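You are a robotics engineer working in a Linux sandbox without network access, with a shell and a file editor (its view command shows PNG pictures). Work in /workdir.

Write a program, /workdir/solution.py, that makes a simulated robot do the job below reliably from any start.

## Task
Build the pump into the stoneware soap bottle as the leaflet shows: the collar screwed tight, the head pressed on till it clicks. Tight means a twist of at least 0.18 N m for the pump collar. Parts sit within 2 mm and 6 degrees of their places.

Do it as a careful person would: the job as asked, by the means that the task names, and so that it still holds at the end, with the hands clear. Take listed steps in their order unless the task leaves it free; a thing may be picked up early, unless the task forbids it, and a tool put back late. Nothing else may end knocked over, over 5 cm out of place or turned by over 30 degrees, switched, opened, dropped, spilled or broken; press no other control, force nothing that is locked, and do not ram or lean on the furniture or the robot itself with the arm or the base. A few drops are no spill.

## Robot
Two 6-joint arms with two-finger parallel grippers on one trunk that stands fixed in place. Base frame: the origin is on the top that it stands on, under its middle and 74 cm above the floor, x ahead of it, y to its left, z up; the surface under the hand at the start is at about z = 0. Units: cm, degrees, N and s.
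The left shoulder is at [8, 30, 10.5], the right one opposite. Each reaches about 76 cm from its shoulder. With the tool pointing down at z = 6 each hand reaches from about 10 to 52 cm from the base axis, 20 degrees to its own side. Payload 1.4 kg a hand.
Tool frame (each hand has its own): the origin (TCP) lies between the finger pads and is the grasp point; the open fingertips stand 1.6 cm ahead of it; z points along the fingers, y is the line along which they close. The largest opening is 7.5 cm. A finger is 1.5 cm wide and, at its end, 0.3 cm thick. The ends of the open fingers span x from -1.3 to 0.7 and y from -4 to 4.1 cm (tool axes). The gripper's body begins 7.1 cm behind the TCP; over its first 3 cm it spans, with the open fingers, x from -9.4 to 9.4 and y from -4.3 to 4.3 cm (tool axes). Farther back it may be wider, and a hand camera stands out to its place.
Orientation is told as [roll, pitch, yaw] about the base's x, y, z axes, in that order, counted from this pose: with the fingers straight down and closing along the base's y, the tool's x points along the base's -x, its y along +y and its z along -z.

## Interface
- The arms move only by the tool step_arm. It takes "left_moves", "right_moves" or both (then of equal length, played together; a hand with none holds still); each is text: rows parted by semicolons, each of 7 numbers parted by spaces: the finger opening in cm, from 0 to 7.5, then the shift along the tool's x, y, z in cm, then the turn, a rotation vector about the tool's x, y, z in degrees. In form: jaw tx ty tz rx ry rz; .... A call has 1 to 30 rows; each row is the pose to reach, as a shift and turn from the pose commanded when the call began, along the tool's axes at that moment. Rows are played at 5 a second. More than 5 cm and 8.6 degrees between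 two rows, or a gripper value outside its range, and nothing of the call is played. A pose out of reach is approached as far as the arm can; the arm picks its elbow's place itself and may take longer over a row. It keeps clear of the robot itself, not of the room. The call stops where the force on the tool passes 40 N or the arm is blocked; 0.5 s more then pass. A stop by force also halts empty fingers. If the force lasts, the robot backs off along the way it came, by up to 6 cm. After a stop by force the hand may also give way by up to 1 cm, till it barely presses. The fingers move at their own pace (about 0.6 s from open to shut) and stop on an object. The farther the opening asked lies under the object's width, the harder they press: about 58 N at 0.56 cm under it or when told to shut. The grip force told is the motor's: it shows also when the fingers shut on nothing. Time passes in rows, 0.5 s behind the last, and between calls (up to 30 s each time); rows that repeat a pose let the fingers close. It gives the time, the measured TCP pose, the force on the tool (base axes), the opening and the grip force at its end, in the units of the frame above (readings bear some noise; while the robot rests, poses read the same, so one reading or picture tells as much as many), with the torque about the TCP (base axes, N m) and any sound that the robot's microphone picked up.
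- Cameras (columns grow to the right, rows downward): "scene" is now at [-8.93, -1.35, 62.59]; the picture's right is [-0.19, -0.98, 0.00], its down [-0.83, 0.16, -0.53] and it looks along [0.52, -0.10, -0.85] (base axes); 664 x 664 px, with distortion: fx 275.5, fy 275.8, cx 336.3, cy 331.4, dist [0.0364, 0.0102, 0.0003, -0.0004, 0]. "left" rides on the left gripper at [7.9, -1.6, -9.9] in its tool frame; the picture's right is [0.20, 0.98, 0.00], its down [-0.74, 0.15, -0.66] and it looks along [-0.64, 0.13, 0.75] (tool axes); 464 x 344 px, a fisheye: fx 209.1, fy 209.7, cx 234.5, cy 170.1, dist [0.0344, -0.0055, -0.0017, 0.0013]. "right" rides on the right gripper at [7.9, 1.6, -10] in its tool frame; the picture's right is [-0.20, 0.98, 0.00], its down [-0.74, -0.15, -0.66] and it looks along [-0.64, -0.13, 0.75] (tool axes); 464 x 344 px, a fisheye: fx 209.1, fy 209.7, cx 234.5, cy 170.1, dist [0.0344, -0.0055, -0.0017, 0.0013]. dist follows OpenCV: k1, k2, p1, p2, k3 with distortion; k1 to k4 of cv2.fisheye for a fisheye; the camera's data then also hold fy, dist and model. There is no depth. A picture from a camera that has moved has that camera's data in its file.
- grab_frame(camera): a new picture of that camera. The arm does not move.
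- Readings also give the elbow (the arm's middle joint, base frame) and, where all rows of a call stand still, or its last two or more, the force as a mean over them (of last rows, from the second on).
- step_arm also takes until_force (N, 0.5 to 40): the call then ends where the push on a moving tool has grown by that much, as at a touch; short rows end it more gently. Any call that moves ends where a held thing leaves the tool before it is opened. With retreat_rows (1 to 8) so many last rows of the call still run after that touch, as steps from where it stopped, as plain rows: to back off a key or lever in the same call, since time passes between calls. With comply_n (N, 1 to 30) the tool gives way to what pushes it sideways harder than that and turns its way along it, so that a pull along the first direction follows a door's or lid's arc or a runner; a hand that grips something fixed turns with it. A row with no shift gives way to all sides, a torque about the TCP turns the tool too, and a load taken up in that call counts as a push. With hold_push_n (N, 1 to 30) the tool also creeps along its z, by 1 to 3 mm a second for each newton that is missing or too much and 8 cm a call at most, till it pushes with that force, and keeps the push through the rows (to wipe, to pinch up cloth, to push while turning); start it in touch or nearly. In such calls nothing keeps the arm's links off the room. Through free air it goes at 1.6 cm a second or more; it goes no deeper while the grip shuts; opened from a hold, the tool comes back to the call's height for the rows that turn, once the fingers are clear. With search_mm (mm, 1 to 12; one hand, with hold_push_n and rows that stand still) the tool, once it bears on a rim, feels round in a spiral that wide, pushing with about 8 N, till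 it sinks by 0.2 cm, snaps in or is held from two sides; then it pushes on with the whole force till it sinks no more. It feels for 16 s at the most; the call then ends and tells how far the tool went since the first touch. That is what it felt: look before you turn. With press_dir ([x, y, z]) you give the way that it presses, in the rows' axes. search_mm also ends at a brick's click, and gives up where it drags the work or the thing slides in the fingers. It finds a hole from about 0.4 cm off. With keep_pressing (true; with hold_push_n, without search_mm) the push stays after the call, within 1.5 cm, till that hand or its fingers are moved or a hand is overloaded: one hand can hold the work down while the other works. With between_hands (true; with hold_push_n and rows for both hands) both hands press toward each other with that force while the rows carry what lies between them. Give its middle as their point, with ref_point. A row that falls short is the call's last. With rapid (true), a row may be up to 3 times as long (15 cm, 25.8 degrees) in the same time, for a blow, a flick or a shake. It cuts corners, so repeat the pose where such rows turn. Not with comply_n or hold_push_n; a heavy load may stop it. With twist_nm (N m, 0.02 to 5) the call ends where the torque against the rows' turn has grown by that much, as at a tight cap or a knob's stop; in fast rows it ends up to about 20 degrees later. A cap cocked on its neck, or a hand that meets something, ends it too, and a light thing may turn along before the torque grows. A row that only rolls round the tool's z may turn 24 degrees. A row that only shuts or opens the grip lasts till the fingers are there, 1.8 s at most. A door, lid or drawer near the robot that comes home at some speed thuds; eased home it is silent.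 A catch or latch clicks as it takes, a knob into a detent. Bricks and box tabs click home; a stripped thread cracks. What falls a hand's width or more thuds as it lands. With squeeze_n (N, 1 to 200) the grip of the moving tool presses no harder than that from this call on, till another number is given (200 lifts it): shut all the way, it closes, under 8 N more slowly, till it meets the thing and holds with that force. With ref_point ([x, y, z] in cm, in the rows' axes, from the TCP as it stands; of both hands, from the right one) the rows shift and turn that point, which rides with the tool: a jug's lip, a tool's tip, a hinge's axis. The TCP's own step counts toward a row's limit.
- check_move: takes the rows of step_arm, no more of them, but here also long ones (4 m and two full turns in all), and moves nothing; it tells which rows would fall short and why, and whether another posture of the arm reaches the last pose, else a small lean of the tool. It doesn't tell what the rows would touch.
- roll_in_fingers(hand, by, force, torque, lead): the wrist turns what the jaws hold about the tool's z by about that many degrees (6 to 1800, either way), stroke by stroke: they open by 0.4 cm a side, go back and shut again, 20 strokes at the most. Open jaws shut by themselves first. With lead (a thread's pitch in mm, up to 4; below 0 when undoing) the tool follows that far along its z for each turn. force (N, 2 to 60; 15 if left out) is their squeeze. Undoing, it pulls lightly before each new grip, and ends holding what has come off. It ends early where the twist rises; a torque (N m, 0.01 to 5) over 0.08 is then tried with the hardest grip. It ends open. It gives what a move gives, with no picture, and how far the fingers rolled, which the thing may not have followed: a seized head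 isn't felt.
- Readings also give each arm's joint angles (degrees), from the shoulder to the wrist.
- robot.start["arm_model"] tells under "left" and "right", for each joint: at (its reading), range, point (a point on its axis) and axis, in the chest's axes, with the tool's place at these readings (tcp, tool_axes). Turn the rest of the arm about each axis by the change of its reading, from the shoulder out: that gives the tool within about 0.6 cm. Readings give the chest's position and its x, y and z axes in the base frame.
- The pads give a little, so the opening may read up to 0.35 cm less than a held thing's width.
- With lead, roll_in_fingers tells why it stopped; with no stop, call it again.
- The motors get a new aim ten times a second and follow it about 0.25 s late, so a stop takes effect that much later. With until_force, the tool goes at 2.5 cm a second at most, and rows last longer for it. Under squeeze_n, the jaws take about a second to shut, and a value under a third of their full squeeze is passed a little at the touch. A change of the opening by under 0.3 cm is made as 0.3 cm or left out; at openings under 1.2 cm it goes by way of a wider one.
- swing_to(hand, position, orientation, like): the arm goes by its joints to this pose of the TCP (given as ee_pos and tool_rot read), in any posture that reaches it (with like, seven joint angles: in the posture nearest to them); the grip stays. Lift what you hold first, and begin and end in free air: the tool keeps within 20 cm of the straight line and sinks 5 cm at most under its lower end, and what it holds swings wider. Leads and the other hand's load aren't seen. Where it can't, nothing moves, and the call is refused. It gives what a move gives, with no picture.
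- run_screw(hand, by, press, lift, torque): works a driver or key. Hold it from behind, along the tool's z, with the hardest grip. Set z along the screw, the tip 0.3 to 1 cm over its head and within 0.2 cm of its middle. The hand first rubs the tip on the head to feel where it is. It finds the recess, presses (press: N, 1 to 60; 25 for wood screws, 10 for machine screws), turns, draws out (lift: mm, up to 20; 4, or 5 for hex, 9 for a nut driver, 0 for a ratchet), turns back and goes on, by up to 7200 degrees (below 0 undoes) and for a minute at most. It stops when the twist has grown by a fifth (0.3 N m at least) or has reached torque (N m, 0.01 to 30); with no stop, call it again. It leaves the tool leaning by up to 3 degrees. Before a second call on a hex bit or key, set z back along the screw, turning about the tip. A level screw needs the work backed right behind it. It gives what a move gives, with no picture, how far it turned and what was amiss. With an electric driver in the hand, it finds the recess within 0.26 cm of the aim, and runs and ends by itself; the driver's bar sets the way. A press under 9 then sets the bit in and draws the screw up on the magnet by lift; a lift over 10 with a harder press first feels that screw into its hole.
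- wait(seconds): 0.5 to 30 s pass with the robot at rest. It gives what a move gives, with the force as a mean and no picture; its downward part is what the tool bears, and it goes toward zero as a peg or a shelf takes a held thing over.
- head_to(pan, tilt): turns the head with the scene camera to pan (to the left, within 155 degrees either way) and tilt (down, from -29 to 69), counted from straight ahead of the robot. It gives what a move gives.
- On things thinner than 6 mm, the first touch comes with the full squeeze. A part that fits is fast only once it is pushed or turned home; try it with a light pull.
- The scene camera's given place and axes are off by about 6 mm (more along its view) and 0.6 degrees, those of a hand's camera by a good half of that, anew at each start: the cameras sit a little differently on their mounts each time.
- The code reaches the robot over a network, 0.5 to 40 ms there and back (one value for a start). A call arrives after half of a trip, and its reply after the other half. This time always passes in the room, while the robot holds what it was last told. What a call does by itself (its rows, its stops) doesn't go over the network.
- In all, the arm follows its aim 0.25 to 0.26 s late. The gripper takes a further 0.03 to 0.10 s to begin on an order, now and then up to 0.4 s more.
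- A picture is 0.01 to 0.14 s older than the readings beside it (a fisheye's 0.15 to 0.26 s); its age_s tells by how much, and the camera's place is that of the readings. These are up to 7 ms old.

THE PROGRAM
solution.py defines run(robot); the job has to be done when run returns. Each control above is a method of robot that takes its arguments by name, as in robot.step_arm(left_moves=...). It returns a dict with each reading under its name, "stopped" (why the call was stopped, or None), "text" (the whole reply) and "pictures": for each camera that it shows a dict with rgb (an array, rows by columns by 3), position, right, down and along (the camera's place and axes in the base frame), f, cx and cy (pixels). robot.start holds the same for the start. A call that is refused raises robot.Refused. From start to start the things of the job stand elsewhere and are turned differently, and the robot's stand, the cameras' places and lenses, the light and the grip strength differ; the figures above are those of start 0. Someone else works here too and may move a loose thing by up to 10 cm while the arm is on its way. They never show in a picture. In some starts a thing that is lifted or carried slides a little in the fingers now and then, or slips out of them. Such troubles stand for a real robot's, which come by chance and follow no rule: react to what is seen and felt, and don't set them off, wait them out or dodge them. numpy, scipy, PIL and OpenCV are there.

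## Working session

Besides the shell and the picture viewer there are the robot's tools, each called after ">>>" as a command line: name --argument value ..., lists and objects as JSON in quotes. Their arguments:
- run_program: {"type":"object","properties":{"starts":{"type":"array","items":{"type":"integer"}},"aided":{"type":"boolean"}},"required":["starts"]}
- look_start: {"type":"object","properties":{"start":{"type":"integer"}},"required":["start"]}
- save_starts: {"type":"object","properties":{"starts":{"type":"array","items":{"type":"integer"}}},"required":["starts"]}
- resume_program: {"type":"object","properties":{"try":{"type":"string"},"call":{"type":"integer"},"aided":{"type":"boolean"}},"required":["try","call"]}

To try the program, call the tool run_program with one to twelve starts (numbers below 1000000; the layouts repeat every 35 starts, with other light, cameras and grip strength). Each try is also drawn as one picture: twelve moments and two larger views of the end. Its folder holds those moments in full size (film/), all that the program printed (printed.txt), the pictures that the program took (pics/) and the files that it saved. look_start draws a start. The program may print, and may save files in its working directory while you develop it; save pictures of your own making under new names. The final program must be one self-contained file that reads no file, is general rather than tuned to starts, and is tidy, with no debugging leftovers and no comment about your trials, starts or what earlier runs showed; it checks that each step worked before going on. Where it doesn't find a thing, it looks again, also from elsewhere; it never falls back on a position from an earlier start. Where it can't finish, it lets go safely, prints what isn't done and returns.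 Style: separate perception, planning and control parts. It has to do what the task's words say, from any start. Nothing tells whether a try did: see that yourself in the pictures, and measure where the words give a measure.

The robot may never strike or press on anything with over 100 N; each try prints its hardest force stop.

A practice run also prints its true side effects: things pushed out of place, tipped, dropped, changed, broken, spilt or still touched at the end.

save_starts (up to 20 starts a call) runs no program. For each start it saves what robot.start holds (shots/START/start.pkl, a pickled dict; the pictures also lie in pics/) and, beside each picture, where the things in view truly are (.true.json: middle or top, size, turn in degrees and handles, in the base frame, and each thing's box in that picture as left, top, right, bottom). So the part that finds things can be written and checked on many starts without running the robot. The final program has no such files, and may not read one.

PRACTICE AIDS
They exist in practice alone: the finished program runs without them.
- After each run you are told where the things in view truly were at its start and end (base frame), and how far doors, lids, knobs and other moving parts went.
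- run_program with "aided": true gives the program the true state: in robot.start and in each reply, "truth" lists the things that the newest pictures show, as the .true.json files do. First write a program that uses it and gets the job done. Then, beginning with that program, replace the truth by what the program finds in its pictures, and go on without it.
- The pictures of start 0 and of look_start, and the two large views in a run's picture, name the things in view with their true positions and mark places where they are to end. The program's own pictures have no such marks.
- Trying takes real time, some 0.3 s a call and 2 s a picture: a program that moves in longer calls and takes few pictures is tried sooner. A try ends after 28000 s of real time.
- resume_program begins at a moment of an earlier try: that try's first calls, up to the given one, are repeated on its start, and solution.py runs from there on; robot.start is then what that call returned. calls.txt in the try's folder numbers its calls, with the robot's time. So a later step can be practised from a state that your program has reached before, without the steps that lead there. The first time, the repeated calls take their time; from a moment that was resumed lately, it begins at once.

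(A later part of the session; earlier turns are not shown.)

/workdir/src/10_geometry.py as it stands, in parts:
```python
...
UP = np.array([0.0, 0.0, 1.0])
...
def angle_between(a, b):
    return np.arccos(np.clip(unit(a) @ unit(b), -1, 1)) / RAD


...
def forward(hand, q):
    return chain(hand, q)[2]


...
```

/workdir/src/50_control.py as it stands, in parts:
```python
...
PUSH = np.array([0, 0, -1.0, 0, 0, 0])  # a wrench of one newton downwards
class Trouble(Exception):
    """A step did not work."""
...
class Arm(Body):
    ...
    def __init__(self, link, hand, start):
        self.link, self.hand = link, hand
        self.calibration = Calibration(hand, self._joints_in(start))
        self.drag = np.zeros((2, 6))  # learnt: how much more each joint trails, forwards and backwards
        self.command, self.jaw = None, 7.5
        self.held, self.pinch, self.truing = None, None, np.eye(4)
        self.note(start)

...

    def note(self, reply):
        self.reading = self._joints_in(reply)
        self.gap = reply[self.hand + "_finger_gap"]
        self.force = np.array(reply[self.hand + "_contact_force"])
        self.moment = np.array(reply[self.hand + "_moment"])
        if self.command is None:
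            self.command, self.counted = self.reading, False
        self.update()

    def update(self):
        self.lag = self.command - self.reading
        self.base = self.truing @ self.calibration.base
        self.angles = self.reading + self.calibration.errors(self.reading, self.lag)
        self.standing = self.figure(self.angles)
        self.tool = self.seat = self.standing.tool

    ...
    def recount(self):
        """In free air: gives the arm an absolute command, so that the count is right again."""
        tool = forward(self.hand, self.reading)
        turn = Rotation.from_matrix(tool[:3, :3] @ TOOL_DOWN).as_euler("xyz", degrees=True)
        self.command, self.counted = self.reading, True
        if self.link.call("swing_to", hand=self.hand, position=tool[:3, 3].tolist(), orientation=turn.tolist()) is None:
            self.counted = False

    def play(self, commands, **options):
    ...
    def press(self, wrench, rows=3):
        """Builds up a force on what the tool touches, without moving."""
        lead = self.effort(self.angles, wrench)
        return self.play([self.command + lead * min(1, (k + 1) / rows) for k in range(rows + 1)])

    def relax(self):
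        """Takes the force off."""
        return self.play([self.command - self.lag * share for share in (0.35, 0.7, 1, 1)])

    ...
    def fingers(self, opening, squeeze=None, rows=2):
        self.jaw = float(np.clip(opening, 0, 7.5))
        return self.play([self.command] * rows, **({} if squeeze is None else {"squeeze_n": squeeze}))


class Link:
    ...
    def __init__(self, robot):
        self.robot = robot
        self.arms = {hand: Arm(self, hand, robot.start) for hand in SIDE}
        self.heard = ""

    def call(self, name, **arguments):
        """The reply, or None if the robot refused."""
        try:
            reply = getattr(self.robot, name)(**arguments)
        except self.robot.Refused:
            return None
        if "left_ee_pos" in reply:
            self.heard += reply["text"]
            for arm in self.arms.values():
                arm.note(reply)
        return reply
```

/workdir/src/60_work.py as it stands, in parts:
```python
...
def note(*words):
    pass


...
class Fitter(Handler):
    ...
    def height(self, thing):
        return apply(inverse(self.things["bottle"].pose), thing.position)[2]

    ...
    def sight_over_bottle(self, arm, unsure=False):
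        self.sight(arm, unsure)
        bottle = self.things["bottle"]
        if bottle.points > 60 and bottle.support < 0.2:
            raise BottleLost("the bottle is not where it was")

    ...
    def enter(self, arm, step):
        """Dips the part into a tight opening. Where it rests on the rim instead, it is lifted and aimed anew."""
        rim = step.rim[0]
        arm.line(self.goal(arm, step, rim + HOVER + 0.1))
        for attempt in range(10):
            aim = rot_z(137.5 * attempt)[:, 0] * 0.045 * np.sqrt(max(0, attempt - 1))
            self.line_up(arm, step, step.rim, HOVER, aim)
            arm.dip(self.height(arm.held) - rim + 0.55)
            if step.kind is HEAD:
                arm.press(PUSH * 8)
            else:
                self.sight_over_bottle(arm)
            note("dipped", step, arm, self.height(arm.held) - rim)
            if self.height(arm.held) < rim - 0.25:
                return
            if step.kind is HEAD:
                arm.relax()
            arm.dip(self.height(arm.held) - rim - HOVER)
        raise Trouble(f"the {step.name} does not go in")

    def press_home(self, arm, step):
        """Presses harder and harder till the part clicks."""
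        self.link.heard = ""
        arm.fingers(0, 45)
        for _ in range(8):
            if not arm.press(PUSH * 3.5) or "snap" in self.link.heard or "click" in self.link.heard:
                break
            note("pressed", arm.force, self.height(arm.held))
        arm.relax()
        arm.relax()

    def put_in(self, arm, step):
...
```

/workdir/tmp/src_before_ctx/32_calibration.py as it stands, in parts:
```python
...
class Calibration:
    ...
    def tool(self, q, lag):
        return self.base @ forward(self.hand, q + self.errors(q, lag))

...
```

```bash
cd /workdir; cat src/36_finder.py
```

```text
# ======================================================================================
# PERCEPTION 3: finding loose things by their colour and silhouette
# ======================================================================================

# A colour is a mean and a deviation of (blueness, greenness, log brightness), counted from the board's.
WHITE = (-0.21, 0.03, 0.08), (0.06, 0.02, 0.35)
GREY = (-0.16, 0.01, -0.3), (0.09, 0.025, 0.5)
BLUE = (0.85, 0.1, -0.8), (0.3, 0.06, 0.4)
BRASS = (-1.0, 0.24, -0.5), (0.35, 0.08, 0.55)
BLACK = (-0.2, 0, -1.6), (0.3, 0.05, 0.45)
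BOARD_COLOURS = [((0, 0, 0), (0.035, 0.012, 0.15)), ((0.02, 0, -0.4), (0.06, 0.025, 0.35))]
TABLE_COLOURS = [((0, 0, 0), (0.055, 0.015, 0.13)), ((-0.14, 0.03, -0.4), (0.12, 0.03, 0.3))]
TABLE_TONE = np.array([-0.54, 0.08, 0])
BRINK_COLOUR = (-0.2, 0.03, -0.2), (0.2, 0.03, 0.4)

# tilts: how the thing may lie; discs: its dark holes and even faces, as (height, radius, facing up or down, is a hole)
Looks = namedtuple("Looks", "colour cell tilts discs", defaults=[()])
LOOKS = {BOTTLE: Looks(WHITE, 0.45, [0]), BARREL: Looks(WHITE, 0.2, [87, 180]),
         COLLAR: Looks(BRASS, 0.18, [0, 25, 90, 180], [(2.93, 0.56, 1, True), (0, 1.5, -1, True)]),
         HEAD: Looks(BRASS, 0.16, [0, 35, 75, 180], [(0, 0.5, -1, True), (2.2, 1.05, 1, False)]),
         PISTON: Looks(BLUE, 0.13, [0, 94, 180]), GASKET: Looks(BLACK, 0.1, [0, 25]),
         BALL: Looks(GREY, 0.1, [0]), SPRING: Looks(GREY, 0.13, [0, 90])}


def tone(rgb):
    red, green, blue = np.moveaxis(np.log(rgb + 8), -1, 0)
    return np.stack([blue - red, green - (red + blue) / 2, (red + green + blue) / 3], -1)


def likelihood(tones, colour):
    mean, deviation = np.array(colour)
    return (1 + (((tones - mean) / deviation) ** 2).sum(-1) / 8) ** -5.5 / deviation.prod()


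def skin(kind, spacing):
    """Points just under a thing's surface, about so far apart."""
    axes = [np.arange(low, high, spacing / 2.5) for low, high in zip(kind.shell.min(0) - 0.1, kind.shell.max(0) + 0.1)]
    points = np.stack(np.meshgrid(*axes), -1).reshape(-1, 3)
    depth = -Thing(kind, np.eye(4)).distance(points)
    points = points[(depth > 0.2 * spacing) & (depth < 0.62 * spacing)]
    return points[np.unique((points / spacing).round(), axis=0, return_index=True)[1]].astype(np.float32)


class Window:
    """A small square of a picture, facing its camera, with each cell's evidence for a kind of thing."""

    def __init__(self, backdrop, kind, middle):
        picture = backdrop.picture
        self.picture, self.eye, self.cell, self.discs = picture, picture.eye, LOOKS[kind].cell, LOOKS[kind].discs
        self.distance = np.linalg.norm(middle - picture.eye)
        self.axes = rot_between(UP, middle - picture.eye)
        self.half = int((1.3 * kind.radius + 1.7) / self.cell)
        steps = np.arange(-self.half, self.half + 1) * self.cell
        points = middle + steps[:, None, None] * self.axes[:, 0] + steps[:, None] * self.axes[:, 1]
        self.evidence = backdrop.evidence(points.reshape(-1, 3), kind)
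        self.sharpness = min(1.0, picture.focal[0] / self.distance / 10)
        self.weight = self.sharpness * self.cell ** 2

    def _cells(self, points):
        local = (points - self.eye.astype(np.float32)) @ self.axes.astype(np.float32)
        cells = local[..., :2] * (self.distance / self.cell / local[..., 2:]) + (self.half + 0.5)
        return np.clip(cells, 0, 2 * self.half).astype(int) @ [2 * self.half + 1, 1]

    def silhouettes(self, points):
        """For each set of points, the cells that they cover."""
        covered = np.zeros((len(points), len(self.evidence)), np.float32)
        covered[np.arange(len(points))[:, None], self._cells(points)] = 1
        return covered

    def _brightness(self, points):
        return tone(self.picture.sample(self.picture.project(points)))[..., 2]

    def scores(self, points, origins, turns):
        """For each way to lie, how well it has its colour in its silhouette and its discs in their places."""
        scores = self.silhouettes(points) @ self.evidence * self.weight
        spokes = CIRCLE[::2] @ turns.transpose(0, 2, 1)
        for height, radius, side, hole in self.discs:
            middles = (origins + height * turns[:, :, 2])[:, None]
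            core, inner, rim = (self._brightness(middles + r * spokes) for r in (0.3 * radius, 0.7 * radius, radius + 0.2))
            evidence = self.evidence[self._cells(middles + (radius + 0.2) * hole * spokes)]
            if hole:
                shown = soft(rim - inner - 0.3, 0.25) * (evidence > 0)
            else:
                even = soft(0.06 - np.abs(inner + np.roll(inner, 6, 1) - core - np.roll(core, 6, 1)), 0.03)
                shown = even * soft(np.abs(rim - inner) - 0.08, 0.08) * soft(0.12 - np.abs(inner - core), 0.05)
            facing = side * (unit(self.eye - middles[:, 0]) * turns[:, :, 2]).sum(1)
            scores += 3 * self.sharpness ** 2 * np.clip(4 * facing - 0.8, 0, 1) * ((shown - 0.35) * (evidence != 0)).mean(1)
        return scores

    def overlap(self, points):
        """How much of one silhouette has the colour, and how much differs, in it and round it."""
        inside = self.silhouettes(points[None])[0]
        size = 2 * int(0.7 / self.cell) + 1
        round_it = cv2.dilate(inside.reshape(2 * self.half + 1, -1), np.ones((size, size))).ravel() - inside
        found, missing = np.maximum(self.evidence, 0), np.maximum(-self.evidence, 0)
        return self.weight * np.array([inside @ found, inside @ missing + round_it @ found, inside.sum()])


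def local_median(values, mask, width):
    """The median of the masked values round each cell of a map; where there are none, the median of all."""
    levels = np.linspace(*np.percentile(values[mask], [0.5, 99.5]), 17)
    step = levels[1] - levels[0] + 1e-6
    above = np.clip((values[..., None] - levels) / step + 0.5, 0, 1).astype(np.float32) - 0.5
    votes = cv2.GaussianBlur(above * mask[..., None], (0, 0), width) + 0.03 * above[mask].mean(0)
    crossing = np.clip(votes[..., :-1] / (votes[..., :-1] - votes[..., 1:] + 1e-9), 0, 1)
    return levels[0] + step * crossing.sum(-1)


class Backdrop:
    """The bare board and table as one picture shows them, under its uneven light."""

    LOW, HIGH, SPACING = np.array([-28.0, -38.0]), np.array([24.0, 38.0]), 0.8

    def __init__(self, room, picture, fallback):
        self.room, self.picture = room, picture
        self.points = self.grid(room, self.SPACING, 0)
        self.tones = tone(picture.sample(picture.project(self.points)))
        self.usual = [np.median(self.tones[mask], 0) if mask.sum() > 100 or fallback is None else fallback.usual[i]
                      for i, mask in enumerate(self._bare())]
        gain = np.clip(TABLE_TONE[0] / (self.usual[1] - self.usual[0])[0], 0.7, 1.6)
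        self.gain, self.lights = np.array([gain, gain, 1]), {}

    @classmethod
    def grid(cls, room, spacing, height):
        """Points so high over the board and the table round it."""
        axes = [np.arange(low, high, spacing) for low, high in zip(cls.LOW, cls.HIGH)]
        points = apply(room.board.pose, np.stack(np.meshgrid(*axes, [0], indexing="ij"), -1)[:, :, 0])
        points[..., 2] = room.floor(points) + height
        return points

    def behind(self, points, skip=None):
        """What lies behind points in the picture: is it board, is it table, is it known at all, and where."""
        room, eye, back = self.room, self.picture.eye, inverse(self.room.board.pose)
        rays = points - eye
        hits = [eye + rays * ((z - eye[2]) / np.minimum(rays[:, 2:], -1e-3)) for z in (BOARD_TOP, 0)]
        top, foot = ((np.abs(apply(back, hit)[:, :2]) - BOARD_HALF).max(1) for hit in hits)
        pixel = np.linalg.norm(rays, axis=1) / self.picture.focal[0]
        hit = np.where(top[:, None] < 0, *hits)
        known = self.picture.sees(points, margin=0.015) & (apply(inverse(room.leaflet), hit)[:, 0] < -pixel)
        known &= (np.hypot(hit[:, 0], hit[:, 1]) > 7.5) & (hit[:, 0] > 0) & (np.abs(hit[:, 1]) < 48)
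        known &= (hit[:, 0] > 11) | (np.abs(hit[:, 1]) < 18.5)
        for thing in room.obstacles() + self.picture.bottles:
            if thing.kind is not skip and not isinstance(thing.carrier, Arm):
                known[known] = ~thing.hides(eye, hit[known], 0.1 + np.median(pixel))
        return top < -0.3 - pixel, np.minimum(top, foot) > 0.15 + pixel, known, apply(back, hit)[:, :2]

    def _bare(self):
        """The cells of the grid that show the board, and those that show the table."""
        *surfaces, known, _ = self.behind(self.points.reshape(-1, 3))
        known &= np.linalg.norm(self.points - self.picture.eye, axis=-1).ravel() < 2.3 * self.picture.eye[2]
        return [(known & surface).reshape(self.points.shape[:2]) for surface in surfaces]

    def light(self, places, width):
        """How board and table differ from their usual tone within about width of these places."""
        if width not in self.lights:
            self.lights[width] = [
                np.stack([local_median(self.tones[..., k] - usual[k], mask, width / self.SPACING) for k in range(3)], -1)
                if mask.sum() > 100 else 0 * self.tones for mask, usual in zip(self._bare(), self.usual)]
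        cells = np.clip((places - self.LOW) / self.SPACING, 0, np.array(self.tones.shape[:2]) - 1).round().astype(int)
        return [light[cells[:, 0], cells[:, 1]] * self.gain for light in self.lights[width]]

    def tones_at(self, points):
        return (tone(self.picture.sample(self.picture.project(points))) - self.usual[0]) * self.gain

    def evidence(self, points, kind):
        """For each point: 1 where the picture has a kind's colour, -1 where it shows bare board or table, else 0."""
        tones, table = self.tones_at(points), (self.usual[1] - self.usual[0]) * self.gain
        on_board, on_table, known, places = self.behind(points, kind)
        lights = self.light(places, 2 + kind.radius * (0.6 if kind is BOTTLE else 0.25))
        bare = sum(there * (likelihood(tones - usual - light, lit) + 0.1 * likelihood(tones - usual, lit)
                            + 0.2 * likelihood(tones - usual - light / 2, shaded))
                   for there, usual, light, (lit, shaded)
                   in zip((~on_table, ~on_board), (0, table), lights, (BOARD_COLOURS, TABLE_COLOURS)))
        brink = 20 * likelihood(tones, BRINK_COLOUR) * ~(on_board | on_table)
        light = np.where(on_table[:, None], lights[1], lights[0])
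        own = (likelihood(tones, LOOKS[kind].colour) + likelihood(tones - light, LOOKS[kind].colour)) / 2
        against = 0.5 if kind is SPRING else 1
        return (known * (own / against - bare * against - 0.15) / (own / against + bare + brink + 0.5)).astype(np.float32)


Match = namedtuple("Match", "score fit pose")


def repeats(kind, turns):
    """For each way to lie, how many of those before it are much the same."""
    alike = turns[:, :, 2] @ turns[:, :, 2].T
    if kind is HEAD:
        alike = np.minimum(alike, turns[:, :, 0] @ turns[:, :, 0].T)
    return np.tril((np.abs(alike) if kind is SPRING else alike) > 0.93, -1).sum(1)


class Finder:
    """Finds out where the loose things are and how they lie."""

    def __init__(self, eyes):
        self.eyes, self.room = eyes, eyes.room
        self.skins = {kind: skin(kind, looks.cell * 1.15) for kind, looks in LOOKS.items()}
        self.latest = {}
        self.letdowns = []  # places where the thing now wanted was not got
        self.random = np.random.default_rng(0)

    def backdrop(self, picture):
        if picture.backdrop is None:
            fallback = self.latest.get(picture.camera, self.latest.get("scene"))
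            picture.backdrop = self.latest[picture.camera] = Backdrop(self.room, picture, fallback)
        return picture.backdrop

    def find_leaflet(self, picture):
        """The line where the leaflet stands on the table, behind the board."""
        x, y = np.meshgrid(np.arange(15.5, 30, 0.15), np.arange(-16, 16.1, 1.0))
        points = apply(self.room.board.pose, np.stack([x, y, 0 * x], -1))
        tones = self.backdrop(picture).tones_at(points)
        paper = np.sign(likelihood(tones, GREY) - likelihood(tones - TABLE_TONE, TABLE_COLOURS[0])) * picture.sees(points)
        lines = [(foot, turn, x - foot + y * np.tan(turn * RAD))
                 for foot in np.arange(16.5, 27, 0.15) for turn in np.arange(-12, 12.1, 1.0)]
        foot, turn, _ = max(lines, key=lambda line: (paper * np.sign(line[2]) * (np.abs(line[2]) < 1.2)).sum())
        self.room.leaflet = self.room.board.pose @ pose([foot - 0.4, 0, 0], rot_z(turn) @ rot_y(20))

    def _resting(self, kind, turns, places):
        """A thing so turned, with its centre over these places, lowered on to what is under it:
        its skins, its origins, and by how far its weight misses its support."""
        centre = self.skins[kind].mean(0)
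        points = (self.skins[kind] - centre) @ turns.transpose(0, 2, 1).astype(np.float32)
        points[..., :2] += places[:, None].astype(np.float32)
        gaps = points[..., 2] - self.room.floor(points).astype(np.float32)
        lift = 0.25 * LOOKS[kind].cell - gaps.min(1)
        points[..., 2] += lift[:, None]
        ways = CIRCLE[::3, :2].astype(np.float32)
        props = (points - points.mean(1, keepdims=True))[..., :2] @ ways.T - 5 * np.maximum(gaps + lift[:, None] - 0.15, 0)[..., None]
        return points, np.column_stack([places, lift]) - turns @ centre, np.maximum(-props.max(1).min(1), 0)

    def matches(self, kind, place, pictures):
        """The ways in which a thing could lie near a place, by how well they fill its colour in the pictures."""
        middle = np.r_[place[:2], self.room.floor(place) + (5 if kind is BOTTLE else 1)]
        windows = [Window(self.backdrop(picture), kind, middle) for picture in pictures]
        tilts, seeds = LOOKS[kind].tilts, []
        for tilt, yaw, spin in itertools.product(tilts, range(0, 360, 30), (90, 270)):
            lying = 0 < tilt < 180
            if kind is HEAD and (lying or spin == 90) or spin == 90 and (lying or yaw < 60):
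                seeds.append((0, rot_z(yaw) @ rot_y(tilt) @ rot_z(spin), middle[:2]))
        for scatter, keep in ((1, 36), (0.8, 24), (0.7, 16), (0.6, 12), (0.5, 9), (0.35, 7), (0.25, 5), (0.15, 5), (0.1, 5)):
            noise = self.random.normal(size=(len(seeds), max(16, 150 // len(seeds)), 5)) * scatter
            noise *= self.random.uniform(size=noise.shape) < 0.7
            noise[:, 0] = 0
            twists = noise[..., :3].reshape(-1, 3) * [1, 1, 1.3] * (len(tilts) > 1) * min(14, 35 / kind.radius)
            turns = Rotation.from_rotvec(twists, degrees=True).as_matrix() @ np.repeat([s[1] for s in seeds], noise.shape[1], 0)
            places = np.repeat([s[2] for s in seeds], noise.shape[1], 0) + noise[..., 3:].reshape(-1, 2) * (0.5 + kind.radius / 8)
            points, origins, toppling = self._resting(kind, turns, places)
            scores = sum(window.scores(points, origins, turns) for window in windows)
            scores = (scores - np.abs(scores) * 0.25 * np.tanh(2 * toppling)).reshape(noise.shape[:2])
            best = scores.argmax(1) + np.arange(len(seeds)) * noise.shape[1]
            best = best[np.argsort(-scores.max(1))]
            best = best[np.argsort(repeats(kind, turns[best]), kind="stable")][:keep]
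            seeds = [(scores.flat[i], turns[i], places[i]) for i in best]
        return [Match(scores.flat[i], self._fit(windows, points[i]), pose(origins[i], turns[i])) for i in best]

    @staticmethod
    def _fit(windows, points):
        found, wrong, whole = sum(window.overlap(points) for window in windows)
        return found / (found + wrong + 0.15 * whole)

    def _credit(self, points):
        """Less than 1 near places that have been a letdown."""
        return 0.75 ** sum(np.linalg.norm((points - place)[..., :2], axis=-1) < 1.8 for place in self.letdowns)

    def _places(self, kind, pictures, count=3):
        """The likeliest places for a thing, each with the pictures that show it best."""
        spacing = 0.8 if kind is BOTTLE else 0.35
        points = Backdrop.grid(self.room, spacing, {BOTTLE: 4.5, GASKET: 0.2}.get(kind, 0.8))
        total, weights = np.zeros((2, *points.shape[:2]))
        shares = []
        for picture in pictures:
            evidence = self.backdrop(picture).evidence(points.reshape(-1, 3), kind).reshape(total.shape)
            sharp = picture.focal[0] * picture.eye[2] / ((points - picture.eye) ** 2).sum(-1)
            total += evidence * sharp
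            weights += np.abs(evidence) * sharp
            shares.append(cv2.blur(np.abs(evidence) * sharp, (7, 7)))
        mean = np.maximum(total / (weights + 1.5), 0).astype(np.float32)
        mean = cv2.GaussianBlur(mean, (0, 0), min(kind.radius / 2.2, 2.2 if kind is BOTTLE else 1.5) / spacing)
        mean *= self._credit(points)
        for _ in range(count):
            peak = np.unravel_index(mean.argmax(), mean.shape)
            if mean[peak] < 0.03:
                return
            best = np.argsort([-share[peak] for share in shares])[:3]
            yield points[peak], [pictures[i] for i in best if shares[i][peak] > 0.5]
            mean[np.linalg.norm((points - points[peak])[..., :2], axis=-1) < max(2, kind.radius)] = 0

    def find(self, kind, pictures):
        """Looks for a thing all over these pictures; tells whether it was found."""
        best = Match(0, 0, None)
        rival = {COLLAR: HEAD, HEAD: COLLAR}.get(kind)
        for place, views in self._places(kind, pictures):
            match = self.matches(kind, place, views)[0] if views else best
            match = match._replace(fit=match.fit * self._credit(place))
            if match.fit > max(0.33, best.fit):
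                if rival is None or rival.name in self.room.things or self.matches(rival, place, views)[0].score < match.score:
                    best = match
            if best.fit > 0.6:
                break
        note("found", kind.name, best)
        if best.pose is not None:
            self.room.things.setdefault(kind.name, Thing(kind, best.pose)).pose = best.pose
        return best.pose is not None

    def _skin(self, thing):
        return apply(thing.pose, self.skins[thing.kind]).astype(np.float32)

    def fill(self, thing, pictures):
        """How much of a thing's silhouette has its colour, and how much of it was seen at all."""
        points = self._skin(thing)
        windows = [Window(self.backdrop(picture), thing.kind, points.mean(0)) for picture in pictures]
        evidence = np.concatenate([window.evidence[window.silhouettes(points[None])[0] > 0] for window in windows])
        return np.maximum(evidence, 0).sum() / (np.abs(evidence).sum() + 1), np.abs(evidence).mean()

    @staticmethod
    def _glitters(ball, picture):
        """Whether the ball's place has the speckled grey of mirroring steel."""
        tones = tone(picture.sample(picture.project(facing_grid(picture, ball.position, [1, 0.1, 0], 6, 6))))
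        speckle = np.abs(tones[..., 2] - cv2.GaussianBlur(tones[..., 2], (0, 0), 2.5))
        return np.median(speckle) > 0.04 and np.percentile(tones[..., 0], 15) > -0.22

    def is_there(self, thing, picture):
        fill, seen = self.fill(thing, [picture])
        note("fill", thing.kind.name, fill, seen)
        return fill > 0.4 or seen < 0.25 or (self._glitters(thing, picture) if thing.kind is BALL else thing.support > 0.6)

    def _hover(self, kind, at):
        """How far a thing would be over the board or the table."""
        shell = apply(at, kind.shell)
        return (shell[:, 2] - self.room.floor(shell)).min()

    def is_perched(self, thing):
        return self._hover(thing.kind, thing.pose) > 0.6

    def _ground(self, thing):
        """Has a thing rest on what is under it, squarely if it nearly does; sets its covariance for a fit."""
        kind, middle = thing.kind, apply(thing.pose, thing.kind.middle)
        lying = kind in (SPRING, COLLAR) and abs(thing.axis[2]) < 0.7
        axis = thing.axis * ([1, 1, 0] if lying else UP)
        square = turned(thing.pose, rot_between(thing.axis, axis), middle)
        square = shifted(square, -UP * self._hover(kind, square))
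        foot = apply(square, kind.shell)
        foot = foot[foot[:, 2] < foot[:, 2].min() + 0.05]
        if (angle_between(thing.axis, axis) < (25 if kind in (SPRING, PISTON) else 7)
                and np.mean(foot[:, 2] - self.room.floor(foot) < 0.06) > 0.6):
            thing.pose, doubt = square, spread([0.15, 0.15, 0.03], [0.7, 0.7, 5])
        else:
            thing.pose = shifted(thing.pose, -UP * self._hover(kind, thing.pose))
            doubt = spread([0.15, 0.15, 0.08], min(6, 14 / kind.radius))
        lever = np.hstack([np.eye(6, 3), twists_about(np.eye(3), middle[None], thing.position)])
        thing.cov = lever @ doubt @ lever.T

    def confirm(self, thing, pictures):
        """Finds out from close pictures how exactly a thing lies. Tells whether that is beyond
        doubt; None if the thing is not there."""
        if self.is_perched(thing):
            thing.cov = spread([0.15, 0.15, 0.04], 1.5)
            return thing.carrier is not None or self.refine(thing, pictures[-1]) or None
        matches = self.matches(thing.kind, self._skin(thing).mean(0), pictures)
        if matches[0].fit < 0.3:
            return None
        tried = []
        for match, repeated in zip(matches, repeats(thing.kind, np.array([match.pose[:3, :3] for match in matches]))):
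            if repeated or match.score < 0.8 * matches[0].score:
                continue
            trial, views = Thing(thing.kind, match.pose), [copy.copy(picture) for picture in pictures]
            for reaches in ((5, 3, 2), (3, 2))[:2 * (thing.kind is not BALL)]:
                self._ground(trial)
                fit([trial], views, reaches, self.room.obstacles([thing]))
            tried.append((3 * match.score / matches[0].score + trial.support, trial))
            note("rival", thing.kind.name, match, trial)
        tried.sort(key=lambda pair: -pair[0])
        thing.pose = tried[0][1].pose
        self._ground(thing)
        standing = abs(thing.axis[2]) > 0.999
        if thing.kind is not BALL:
            self.eyes.measure([thing], pictures, (3, 2, 2))
        clear = len(tried) == 1 or tried[0][0] > tried[1][0] + 0.2 / len(pictures)
        doubtful = thing.kind in (COLLAR, HEAD) and thing.support < 0.5
        return clear and len(pictures) > (not standing) + doubtful

    def refine(self, thing, picture):
        """A last look at a thing whose pose is known well; tells whether it is still there."""
        if thing.kind is not BALL:
            thing.cov = thing.cov + spread(0.04, 0.3)
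            self.eyes.measure([thing], [picture], (4, 3, 2))
        return self.is_there(thing, picture)

    def is_inside(self, kind, picture):
        """Whether a picture from above shows the ball or the spring in the barrel. The empty throat
        is black; the ball shows grey inside a black ring, which the spring then covers."""
        bottle = self.room.things["bottle"].pose

        def brightness(middle, radius, share=50):
            return np.percentile(picture.sample(picture.project(apply(bottle, middle + radius * CIRCLE))).mean(-1), share)

        core = brightness(UP * 7.6, 0.25)
        ring = min(brightness(np.array([x, y, 7.6]), radius, 65) for radius in (0.58, 0.63, 0.68)
                   for x, y in itertools.product(np.arange(-0.2, 0.21, 0.05), repeat=2))
        note("inside", kind, ring / core, core / brightness(UP * 11.79, 0.95))
        return core > 0.15 * brightness(UP * 11.79, 0.95) if kind is BALL else ring > 0.55 * core

    def lodged_spring(self, picture):
        """The pose of a spring that leans out of the barrel and so darkens its rim, seen from above; or None."""
        mouth = apply(self.room.things["barrel"].pose, UP * 10.79)
        rim = picture.sample(picture.project(mouth + 0.95 * CIRCLE)).mean(-1)
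        dark = (rim < 0.7 * np.median(rim)) & picture.sees(mouth + 0.95 * CIRCLE, 0.03)
        lean = unit(dark @ CIRCLE)
        return pose(mouth - 0.12 * UP - 0.36 * lean, rot_between(UP, UP + 0.87 * lean)) if dark.sum() > 2 else None

    def _outlined_bottle(self, picture, doubt, reaches):
        """A copy of the bottle, fitted to its edges in a picture."""
        bottle = self.room.things["bottle"]
        trial = Thing(BOTTLE, pose([*bottle.position[:2], self.room.floor(bottle.position)]), spread([doubt, doubt, 0.01], 0.1))
        fit([trial], [copy.copy(picture)], reaches, self.room.obstacles([bottle]))
        trial.support *= trial.points > 25
        return trial

    def find_bottle(self, picture, least=0.4):
        """Looks for the bottle all over a picture; tells whether that much of its outline was found."""
        if not self.find(BOTTLE, [picture]):
            return False
        trial = self._outlined_bottle(picture, 0.7, (8, 3, 2))
        self.room.things["bottle"].pose = trial.pose
        return trial.support > least

    def bottle_has_moved(self):
        """Looks at the bottle with the scene camera, and follows it if someone has moved it."""
        bottle, picture = self.room.things["bottle"], self.eyes.look("scene")
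        before, support = bottle.pose, self._outlined_bottle(picture, 0.15, (2, 2)).support
        if (support < 0.6 and self.find_bottle(picture, max(0.55, support + 0.15))
                and np.linalg.norm(bottle.position - before[:3, 3]) > 0.8):
            return True
        bottle.pose = before
        return False
```

```bash
cd /workdir; for r in runs/02[0-3]_*; do echo $r $(grep -h "dipped head\|pressed\|snap" $r/log.txt | sed 's/lag.*TRUE head origin//; s/(call.*//; s/\[[0-9]* [0-9]*s\]//; s/NOTE.*snap.*/SNAP/; s/pressed *\[ *[-0-9.]* *[-0-9.]* */P[/; s/  */ /g'); done | cut -c1-330; cat src/30_vision.py | sed -n 1,253p
```

```text
runs/020_start20 dipped head [-0.59] [-0.7 1.2 13.6] tilt 2 yaw -149.0 P[12.7] 13.27 P[14.8] 13.15 SNAP
runs/020_start8 dipped head [-0.5] [ 0.4 1.7 13.5] tilt 3 yaw 163.0 P[12.7] 13.37 P[15.6] 13.31 P[18.3] 13.2 SNAP
runs/021_start0 dipped head [-0.51] [-1. 1.1 13.6] tilt 1 yaw -140.0 P[11.1] 13.35 P[14.7] 13.32 P[17.2] 13.2 SNAP
runs/021_start12 dipped head [-0.48] [ 1.6 -0.2 13.6] tilt 1 yaw 81.0 P[11.3] 13.44 P[15.9] 13.35 P[18.6] 13.44 P[20.2] 13.24 P[21.2] 12.88 SNAP
runs/021_start15 dipped head [-0.42] [-1.2 0.7 13.6] tilt 1 yaw -121.0 P[13.5] 13.47 P[16.1] 13.39 SNAP
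runs/021_start19
runs/021_start2 dipped head [-0.23] [-1.5 0.6 13.9] tilt 3 yaw -117.0 dipped head [-0.7] [-1.4 0.5 13.6] tilt 2 yaw -115.0 P[14.7] 13.16 SNAP
runs/021_start21 dipped head [-0.34] [ 0.5 1.7 14. ] tilt 55 yaw 149.0 P[11.7] 13.56 P[15.5] 13.45 P[17.8] 13.38 P[21.4] 13.31 P[24.6] 13.26 P[27.1] 12.87
runs/021_start22
runs/021_start3 dipped head [-0.49] [ 0.2 1.6 13.7] tilt 3 yaw 179.0 P[11.6] 13.37 P[14.5] 13.26 P[16.9] 13.09 P[20.3] 13.04 SNAP
runs/021_start33
runs/021_start7
runs/022_start19
runs/023_start22 dipped head [-0.41] [ 0. -1.7 13.6] tilt 1 yaw -1.0 P[12.7] 13.47 P[16.8] 13.34 P[19. ] 13.37 P[20.4] 13.12 SNAP
runs/023_start33 dipped head [-0.22] [ 1.5 0.8 14. ] tilt 3 yaw 130.0 dipped head [-0.32] [ 1.4 0.8 13.9] tilt 7 yaw 128.0 P[14.3] 13.58 P[19.2] 13.57 P[22. ] 13.51 P[24.5] 13.29 P[24.2] 12.28 P[25.7] 11.72 P[29.3] 11.68


# ======================================================================================
# PERCEPTION 1: pictures, and fitting known shapes to their edges
# ======================================================================================


def spread(shift, turn):
    """Covariance of a pose with these deviations in cm and degrees."""
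    return np.diag(np.r_[np.ones(3) * shift, np.ones(3) * turn] ** 2)


class Body:
    """Something with a pose. It may ride on a carrier: `seat` is then its pose on that, and
    `cov` says how well the seat is known."""

    carrier = None

    @property
    def pose(self):
        return self.seat if self.carrier is None else self.carrier.pose @ self.seat

    @pose.setter
    def pose(self, at):
        self.seat = at if self.carrier is None else inverse(self.carrier.pose) @ at

    @property
    def position(self):
        return self.pose[:3, 3]

    def ride(self, carrier):
        at, self.carrier = self.pose, carrier
        self.pose = at

    def carriers(self):
        return [self] if self.carrier is None else [self, *self.carrier.carriers()]


class Picture(Body):
    """A picture with its lens and the camera's pose."""

    def __init__(self, data):
        self.rgb = np.ascontiguousarray(data["rgb"], np.float32)
        self.focal = np.array([data["f"], data["fy"]])
        self.centre = np.array([data["cx"], data["cy"]])
        self.dist = data["dist"]
        self.fisheye = data["model"] == "fisheye"
        u, _, vt = np.linalg.svd(np.column_stack([data["right"], data["down"], data["along"]]))
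        self.pose = pose(data["position"], u @ vt)
        self.cov = spread(0.8, 0.8)
        self.camera = self.backdrop = None
        self.screens, self.bottles = [], []  # the arms and the bottle as they stood for it

    @property
    def eye(self):
        return self.pose[:3, 3]

    def _lens(self, p):
        k = self.dist
        if self.fisheye:
            r = np.hypot(p[..., 0], p[..., 1]) + 1e-9
            t = np.arctan2(r, p[..., 2])
            return p[..., :2] * (t * np.polyval([k[3], k[2], k[1], k[0], 1], t * t) / r)[..., None]
        x, y = np.moveaxis(p[..., :2] / np.maximum(p[..., 2:], 1e-3), -1, 0)
        r2 = x * x + y * y
        gain = np.polyval([k[4], k[1], k[0], 1], r2)
        return np.stack([x * gain + 2 * k[2] * x * y + k[3] * (r2 + 2 * x * x),
                         y * gain + 2 * k[3] * x * y + k[2] * (r2 + 2 * y * y)], -1)

    def project(self, points):
        return self._lens((points - self.eye) @ self.pose[:3, :3]) * self.focal + self.centre

    def covers(self, pixels, border=3):
        inside = ((pixels > border) & (pixels < np.array(self.rgb.shape[1::-1]) - 1 - border)).all(-1)
        if self.fisheye:
            inside &= np.linalg.norm(pixels - self.centre, axis=-1) < 231 - border
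        return inside

    def sees(self, points, margin=0.0):
        """Which points are in the picture and not behind the robot's arms, nor within margin (radians) of them."""
        seen = self.covers(self.project(points))
        for screen in self.screens:
            seen[seen] = ~screen.hides(self.eye, points[seen], margin)
        return seen

    def sample(self, pixels, image=None):
        image = self.rgb if image is None else image
        flat = np.clip(pixels, -9, 9999).reshape(-1, 2).astype(np.float32)
        rows = np.resize(flat, (len(flat) // 1024 + 1, 1024, 2)) if len(flat) else np.zeros((1, 1, 2), np.float32)
        values = cv2.remap(image, rows, None, cv2.INTER_LINEAR, borderMode=cv2.BORDER_REPLICATE)
        return values.reshape(-1, *image.shape[2:])[:len(flat)].reshape(pixels.shape[:-1] + image.shape[2:])

    def across(self, points, normals, offsets):
        """Colours along the normals of an outline, at these offsets in pixels: on three lines side by side."""
        start = self.project(points)
        size = np.linalg.norm(points - self.eye, axis=1, keepdims=True) / self.focal[0]
        out = self.project(points + normals * size) - start
        line = start[:, None] + offsets[:, None] * out[:, None]
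        side = unit(out[:, None, ::-1] * [1, -1])
        return np.array([self.sample(line + k * side) for k in (-1, 0, 1)])


class Thing(Body):
    """Something of a known kind."""

    def __init__(self, kind, at, cov=None):
        self.kind, self.pose = kind, np.array(at, float)
        self.cov = spread(0.5, 10) if cov is None else cov
        self.points = self.support = 0

    @property
    def axis(self):
        return self.pose[:3, 2]

    def distance(self, points):
        local = apply(inverse(self.pose), points)
        return np.min([solid.distance(local) for solid in self.kind.solids], axis=0)

    def hides(self, eye, points, swell=-0.025):
        """Which points lie behind this thing, grown by swell, as seen from eye."""
        rays = unit(eye - points)
        middle = apply(self.pose, self.kind.middle) - points
        ahead = (middle * rays).sum(-1)
        near = (np.linalg.norm(middle - ahead[..., None] * rays, axis=-1) < self.kind.radius + swell) \
            & (ahead > -self.kind.radius)
        points, rays = points[near], rays[near]
        way = np.maximum(ahead[near] - self.kind.radius, 0.12)
        inside = np.zeros(len(way), bool)
        for _ in range(16):
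            gap = self.distance(points + way[:, None] * rays)
            inside |= gap < swell
            way += np.maximum(gap, 0.1)
        near[near] = inside
        return near

    def outline(self, picture, others=(), spacing=2.0):
        """The visible points of the outline in a picture, and their normals."""
        step = spacing * np.linalg.norm(picture.eye - self.position) / picture.focal[0]
        eye = apply(inverse(self.pose), picture.eye)
        points, normals = map(np.vstack, zip(*[solid.outline(eye, step) for solid in self.kind.solids]))
        points, normals = apply(self.pose, points), normals @ self.pose[:3, :3].T
        probes = points + normals * 0.04
        seen = picture.sees(probes)
        for thing in (self, *others):
            seen[seen] = ~thing.hides(picture.eye, probes[seen])
        return points[seen], normals[seen]


class Edges:
    """The edges that a picture has near a thing's outline, and how clear they are (0 to 1).
    `rates` tells by how many pixels each point of the outline moves out as the bodies move."""

    def __init__(self, thing, picture, reach, bodies=(), screens=()):
        self.thing, self.reach = thing, reach
        self.points, normals = thing.outline(picture, screens)
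        offsets = np.arange(-reach - 2.5, reach + 2.6, 0.5)
        lines = picture.across(self.points, normals, offsets)
        self.colours, self.offsets = lines.mean(0), offsets[5:-5]
        tone = np.sqrt(self.colours + 10)
        slope = np.linalg.norm(tone[:, 2:] - tone[:, :-2], axis=2)
        peak = slope[:, 4:-4]
        self.clear = peak / (peak + thing.kind.contrast) * (peak >= np.maximum(slope[:, 3:-5], slope[:, 5:-3]))
        self.clear *= thing.kind.borders(self.colours[:, 1:-9], self.colours[:, 9:-1])
        slant = np.linalg.norm(np.sqrt(lines[2] + 10) - np.sqrt(lines[0] + 10), axis=2)[:, 5:-5] / 2
        self.clear /= 1 + (slant / (0.4 * peak + 0.08)) ** 4
        scale = picture.focal[0] / np.linalg.norm(self.points - picture.eye, axis=1, keepdims=True)
        moving = thing.carriers()
        self.rates = np.hstack([np.zeros((len(scale), 0))] + [
            np.hstack([normals, np.cross(self.points - body.position, normals) * RAD]) * scale
            * ((body in moving) - (body is picture)) for body in bodies])

    def nearest(self, guess, width):
        """For each point, how far out the best edge near the guess lies, and how clear it is."""
        best = (self.clear * np.exp(-0.4 * ((self.offsets - np.c_[guess]) / width) ** 2)).argmax(1)
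        rows = np.arange(len(best))
        change = np.diff(self.colours[rows[:, None], best[:, None] + np.arange(2, 9)], axis=1)
        weight = np.maximum((change * unit(change[:, 2] + change[:, 3])[:, None]).sum(2), 0) ** 2 + 1e-9
        return self.offsets[best] + weight @ np.arange(-1.25, 1.3, 0.5) / weight.sum(1), self.clear[rows, best]

    def likeliest(self, step, cov):
        """The shift of the whole outline, of those that cov allows round step, that meets most edges."""
        modes, sizes, _ = np.linalg.svd(self.rates @ np.linalg.cholesky(cov), full_matrices=False)
        pixels = np.minimum(sizes / np.sqrt(len(modes)), self.reach / 2)
        modes, pixels = (modes * np.sqrt(len(modes)) * pixels)[:, pixels > 0.2], pixels[pixels > 0.2]
        best, start = np.zeros((1, len(pixels))), self.rates @ step
        random, widest = np.random.default_rng(0), int(np.clip(150 * np.prod(1 + pixels), 200, 8000))
        for count, scatter, blur, keep in ((widest, 1.3, 1.4, 40), (60, 1.2, 1.0, 12), (60, 0.5, 0.8, 4), (60, 0.2, 0.7, 1)):
            scatter = scatter if count == widest else np.minimum(scatter / pixels, 0.5)
            tried = np.vstack([best, *(best + scatter * random.normal(size=(count, *best.shape)))])
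            table = np.pad(self.clear, ((0, 0), (6, 6)))
            table = np.max([np.roll(table, k, 1) * np.exp(-(k / blur) ** 2 / 8) for k in range(-5, 6)], axis=0)
            stride = 1 + len(modes) // (120 if count == widest else 300)
            rows = np.arange(0, len(modes), stride)
            cells = ((start[rows] + tried @ modes[rows].T + self.reach) * 2 + 6.5).astype(int)
            score = table[rows, np.clip(cells, 0, table.shape[1] - 1)].sum(1) * stride
            best = tried[np.argsort((tried ** 2).sum(1) - score)[:keep]]
        return start + modes @ best[0]


def weigh(clear, misses, width):
    return 1.5 * clear ** 2 / (1 + (misses / width) ** 2) ** 1.5


def search(outlines, information):
    """Matches outlines as wholes, one after the other, so that each narrows the search for the next."""
    pull, matches = np.zeros(len(information)), []
    for edges in outlines:
        cov = np.linalg.inv(information)
        guess = edges.likeliest(cov @ pull, cov)
        offsets, clear = edges.nearest(guess, 1.2)
        weighted = edges.rates.T * weigh(clear, offsets - guess, 1.0) / 4
        information, pull = information + weighted @ edges.rates, pull + weighted @ offsets
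        matches.append((offsets, clear))
    return matches, np.linalg.solve(information, pull)


def fit(things, pictures, reaches=(6, 3, 2, 2), others=()):
    """Moves things and cameras, each within its covariance, till outlines lie on edges.
    Each thing is told its `support`: the share of its outline that was found."""
    bodies = sorted([*things, *pictures], key=lambda body: len(body.carriers()))
    seats = [body.seat for body in bodies]
    prior = block_diag(*[np.linalg.inv(body.cov + 1e-10 * np.eye(6)) for body in bodies])
    for thing in things:
        thing.points = thing.support = 0
    for reach in reaches:
        outlines = [Edges(thing, picture, reach, bodies,
                          [other for other in (*things, *others) if other is not thing and other.kind.opaque])
                    for thing in things for picture in pictures]
        outlines = [edges for edges in outlines if len(edges.points)]
        if not outlines:
            return
        if reach > 3:
            (matches, step), widths = search(outlines, prior), [1.5, 1.2, 1.0, 1.0]
        else:
            matches, step = [edges.nearest(0, reach) for edges in outlines], np.zeros(len(prior))
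            widths = np.array([1.0, 0.6, 0.4, 0.3, 0.3]) * reach
        offsets, clear = np.hstack(matches)
        rates = np.vstack([edges.rates for edges in outlines])
        away = np.concatenate([difference(body.pose, body.pose @ inverse(body.seat) @ seat)
                               for body, seat in zip(bodies, seats)])
        for width in widths:
            weighted = rates.T * weigh(clear, offsets - rates @ step, width)
            information = weighted @ rates + prior
            step = np.linalg.solve(information, weighted @ offsets - prior @ away)
        for body, twist in zip(bodies, step.reshape(-1, 6)):
            body.pose = moved(body.pose, twist)
    cov = np.linalg.inv(information)
    for i, body in enumerate(bodies):
        body.cov = cov[6 * i:6 * i + 6, 6 * i:6 * i + 6]
    found = (np.abs(offsets - rates @ step) < 0.9) & (clear > 0.3)
    for thing in things:
        own = np.concatenate([np.full(len(edges.points), edges.thing is thing) for edges in outlines])
        thing.points, thing.support = own.sum(), found[own].sum() / (own.sum() + 3)
```

```bash
cd /workdir; rm -rf tmp/src_before_ctx; cp -r src tmp/src_before_ctx; python3 - <<'E'
import re
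def sub(f,a,b):
    s=open(f).read(); assert s.count(a)==1,(f,a,s.count(a)); open(f,'w').write(s.replace(a,b))
f='src/50_control.py'
sub(f,'''        self.command, self.counted = self.reading, True
        if self.link.call("swing_to", hand=self.hand, position=tool[:3, 3].tolist(), orientation=turn.tolist()) is None:
            self.counted = False
''','''        if self.link.call("swing_to", hand=self.hand, position=tool[:3, 3].tolist(), orientation=turn.tolist()):
            self.command = reading if self.command is before else self.command
            self.counted = self.command is reading
            self.update()
''')
sub(f,'''        tool = forward(self.hand, self.reading)
        turn =''','''        reading, before, tool = self.reading, self.command, forward(self.hand, self.reading)
        turn =''')
E
sed -n '/def recount/,/def hold/p' src/50_control.py
```

```text
    def recount(self):
        """In free air: gives the arm an absolute command, so that the count is right again."""
        reading, before, tool = self.reading, self.command, forward(self.hand, self.reading)
        turn = Rotation.from_matrix(tool[:3, :3] @ TOOL_DOWN).as_euler("xyz", degrees=True)
        if self.link.call("swing_to", hand=self.hand, position=tool[:3, 3].tolist(), orientation=turn.tolist()):
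            self.command = reading if self.command is before else self.command
            self.counted = self.command is reading
            self.update()

    def play(self, commands, **options):
        """Plays joint commands as rows; tells whether all of them were played."""
        rows = []
        for command in commands:
            last = rows[-1] if rows else self.command
            step = difference(forward(self.hand, command), forward(self.hand, last))
            count = int(max(np.linalg.norm(step[:3]) / 3.6, np.linalg.norm(step[3:]) / 7.2)) + 1
            rows += list(np.linspace(last, command, count + 1)[1:])
        for first in range(0, len(rows), 30):
            back = inverse(forward(self.hand, self.command))
            steps = [back @ forward(self.hand, row) for row in rows[first:first + 30]]
            text = ";".join(" ".join(f"{v:.4f}" for v in (self.jaw, *t[:3, 3], *rotvec(t))) for t in steps)
            before, self.command = self.command, rows[first:first + 30][-1]
            reply = self.link.call("step_arm", **{self.hand + "_moves": text}, **options)
            if reply is None:
                self.command = before
                self.update()
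                return False
            cut_short = reply["stopped"] or "out of reach" in reply["text"]
            if cut_short:
                self.command = None
                self.note(reply)
            if self.held and (self.gap < self.pinch.width - 0.7 or "left the tool" in (reply["stopped"] or "")):
                raise Slipped(f"the {self.release().kind.name} slipped out of the fingers", self)
            if cut_short:
                return False
        return True

    def hold(self, thing, pinch):
```

```bash
cd /workdir; cat > tmp/ed.py <<'E'
def sub(f,a,b):
    f='/workdir/src/'+f
    s=open(f).read(); assert s.count(a)==1,(f,a,s.count(a)); open(f,'w').write(s.replace(a,b))
E
python3 - <<'E'
import sys; sys.path.insert(0,'tmp')
from ed import sub
f='50_control.py'
sub(f,'''        reading, before, tool = self.reading, self.command, forward(self.hand, self.reading)
''','''        reading, tool = self.reading, forward(self.hand, self.reading)
''')
sub(f,'''        if self.link.call("swing_to", hand=self.hand, position=tool[:3, 3].tolist(), orientation=turn.tolist()):
            self.command = reading if self.command is before else self.command
            self.counted = self.command is reading
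            self.update()
''','''        reply = self.link.call("swing_to", hand=self.hand, position=tool[:3, 3].tolist(), orientation=turn.tolist())
        if reply and not reply["stopped"]:
            self.command, self.counted = reading, True
            self.update()
''')
sub(f,'''    def note(self, reply):
        self.reading''','''    def read(self, reply):
        """Takes in a reply's readings. A stop of either arm makes the measured pose the commanded one."""
        self.reading''')
sub(f,'''        if self.command is None:
            self.command, self.counted''','''        if self.command is None or reply.get("stopped"):
            self.command, self.counted''')
sub(f,'''        self.note(start)''','''        self.read(start)''')
sub(f,'''                self.command = None
                self.note(reply)''','''                self.command = None
                self.read(reply)''')
sub(f,'''                arm.note(reply)''','''                arm.read(reply)''')
f='60_work.py'
sub(f,'''                arm.press(PUSH * 8)
            else:
                self.sight_over_bottle(arm)
''','''                arm.press(PUSH * 8)
            self.sight_over_bottle(arm)
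''')
sub(f,'''        self.link.heard = ""
        arm.fingers(0, 45)
        for _ in range(8):
            if not arm.press(PUSH * 3.5) or "snap" in self.link.heard or "click" in self.link.heard:
                break
            note("pressed", arm.force, self.height(arm.held))
        arm.relax()
        arm.relax()
''','''        self.link.clicked = False
        arm.fingers(0, 45)
        for _ in range(10):
            if not arm.press(PUSH * 3.5) or self.link.clicked or self.height(arm.held) < step.seat - 0.4:
                break
            note("pressed", arm.force, self.height(arm.held))
        arm.relax()
        arm.relax()
        if not self.link.clicked:
            self.sight_over_bottle(arm, True)
            if self.height(arm.held) > step.seat + 0.15 or angle_between(arm.held.axis, UP) > 6:
                raise Trouble(f"the {step.name} does not click")
''')
f='50_control.py'
sub(f,'''        self.heard = ""
''','''        self.clicked = False
''')
sub(f,'''            self.heard += reply["text"]
''','''            self.clicked |= "snap" in reply["text"] or "click" in reply["text"]
''')
E
grep -n "heard\|\.note(" src/*.py dev/harness.py; grep -h "snap" runs/023_start22/log.txt | cut -c1-200
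```

```text
[547 896s] NOTE step_arm None ['heard: snap']
```

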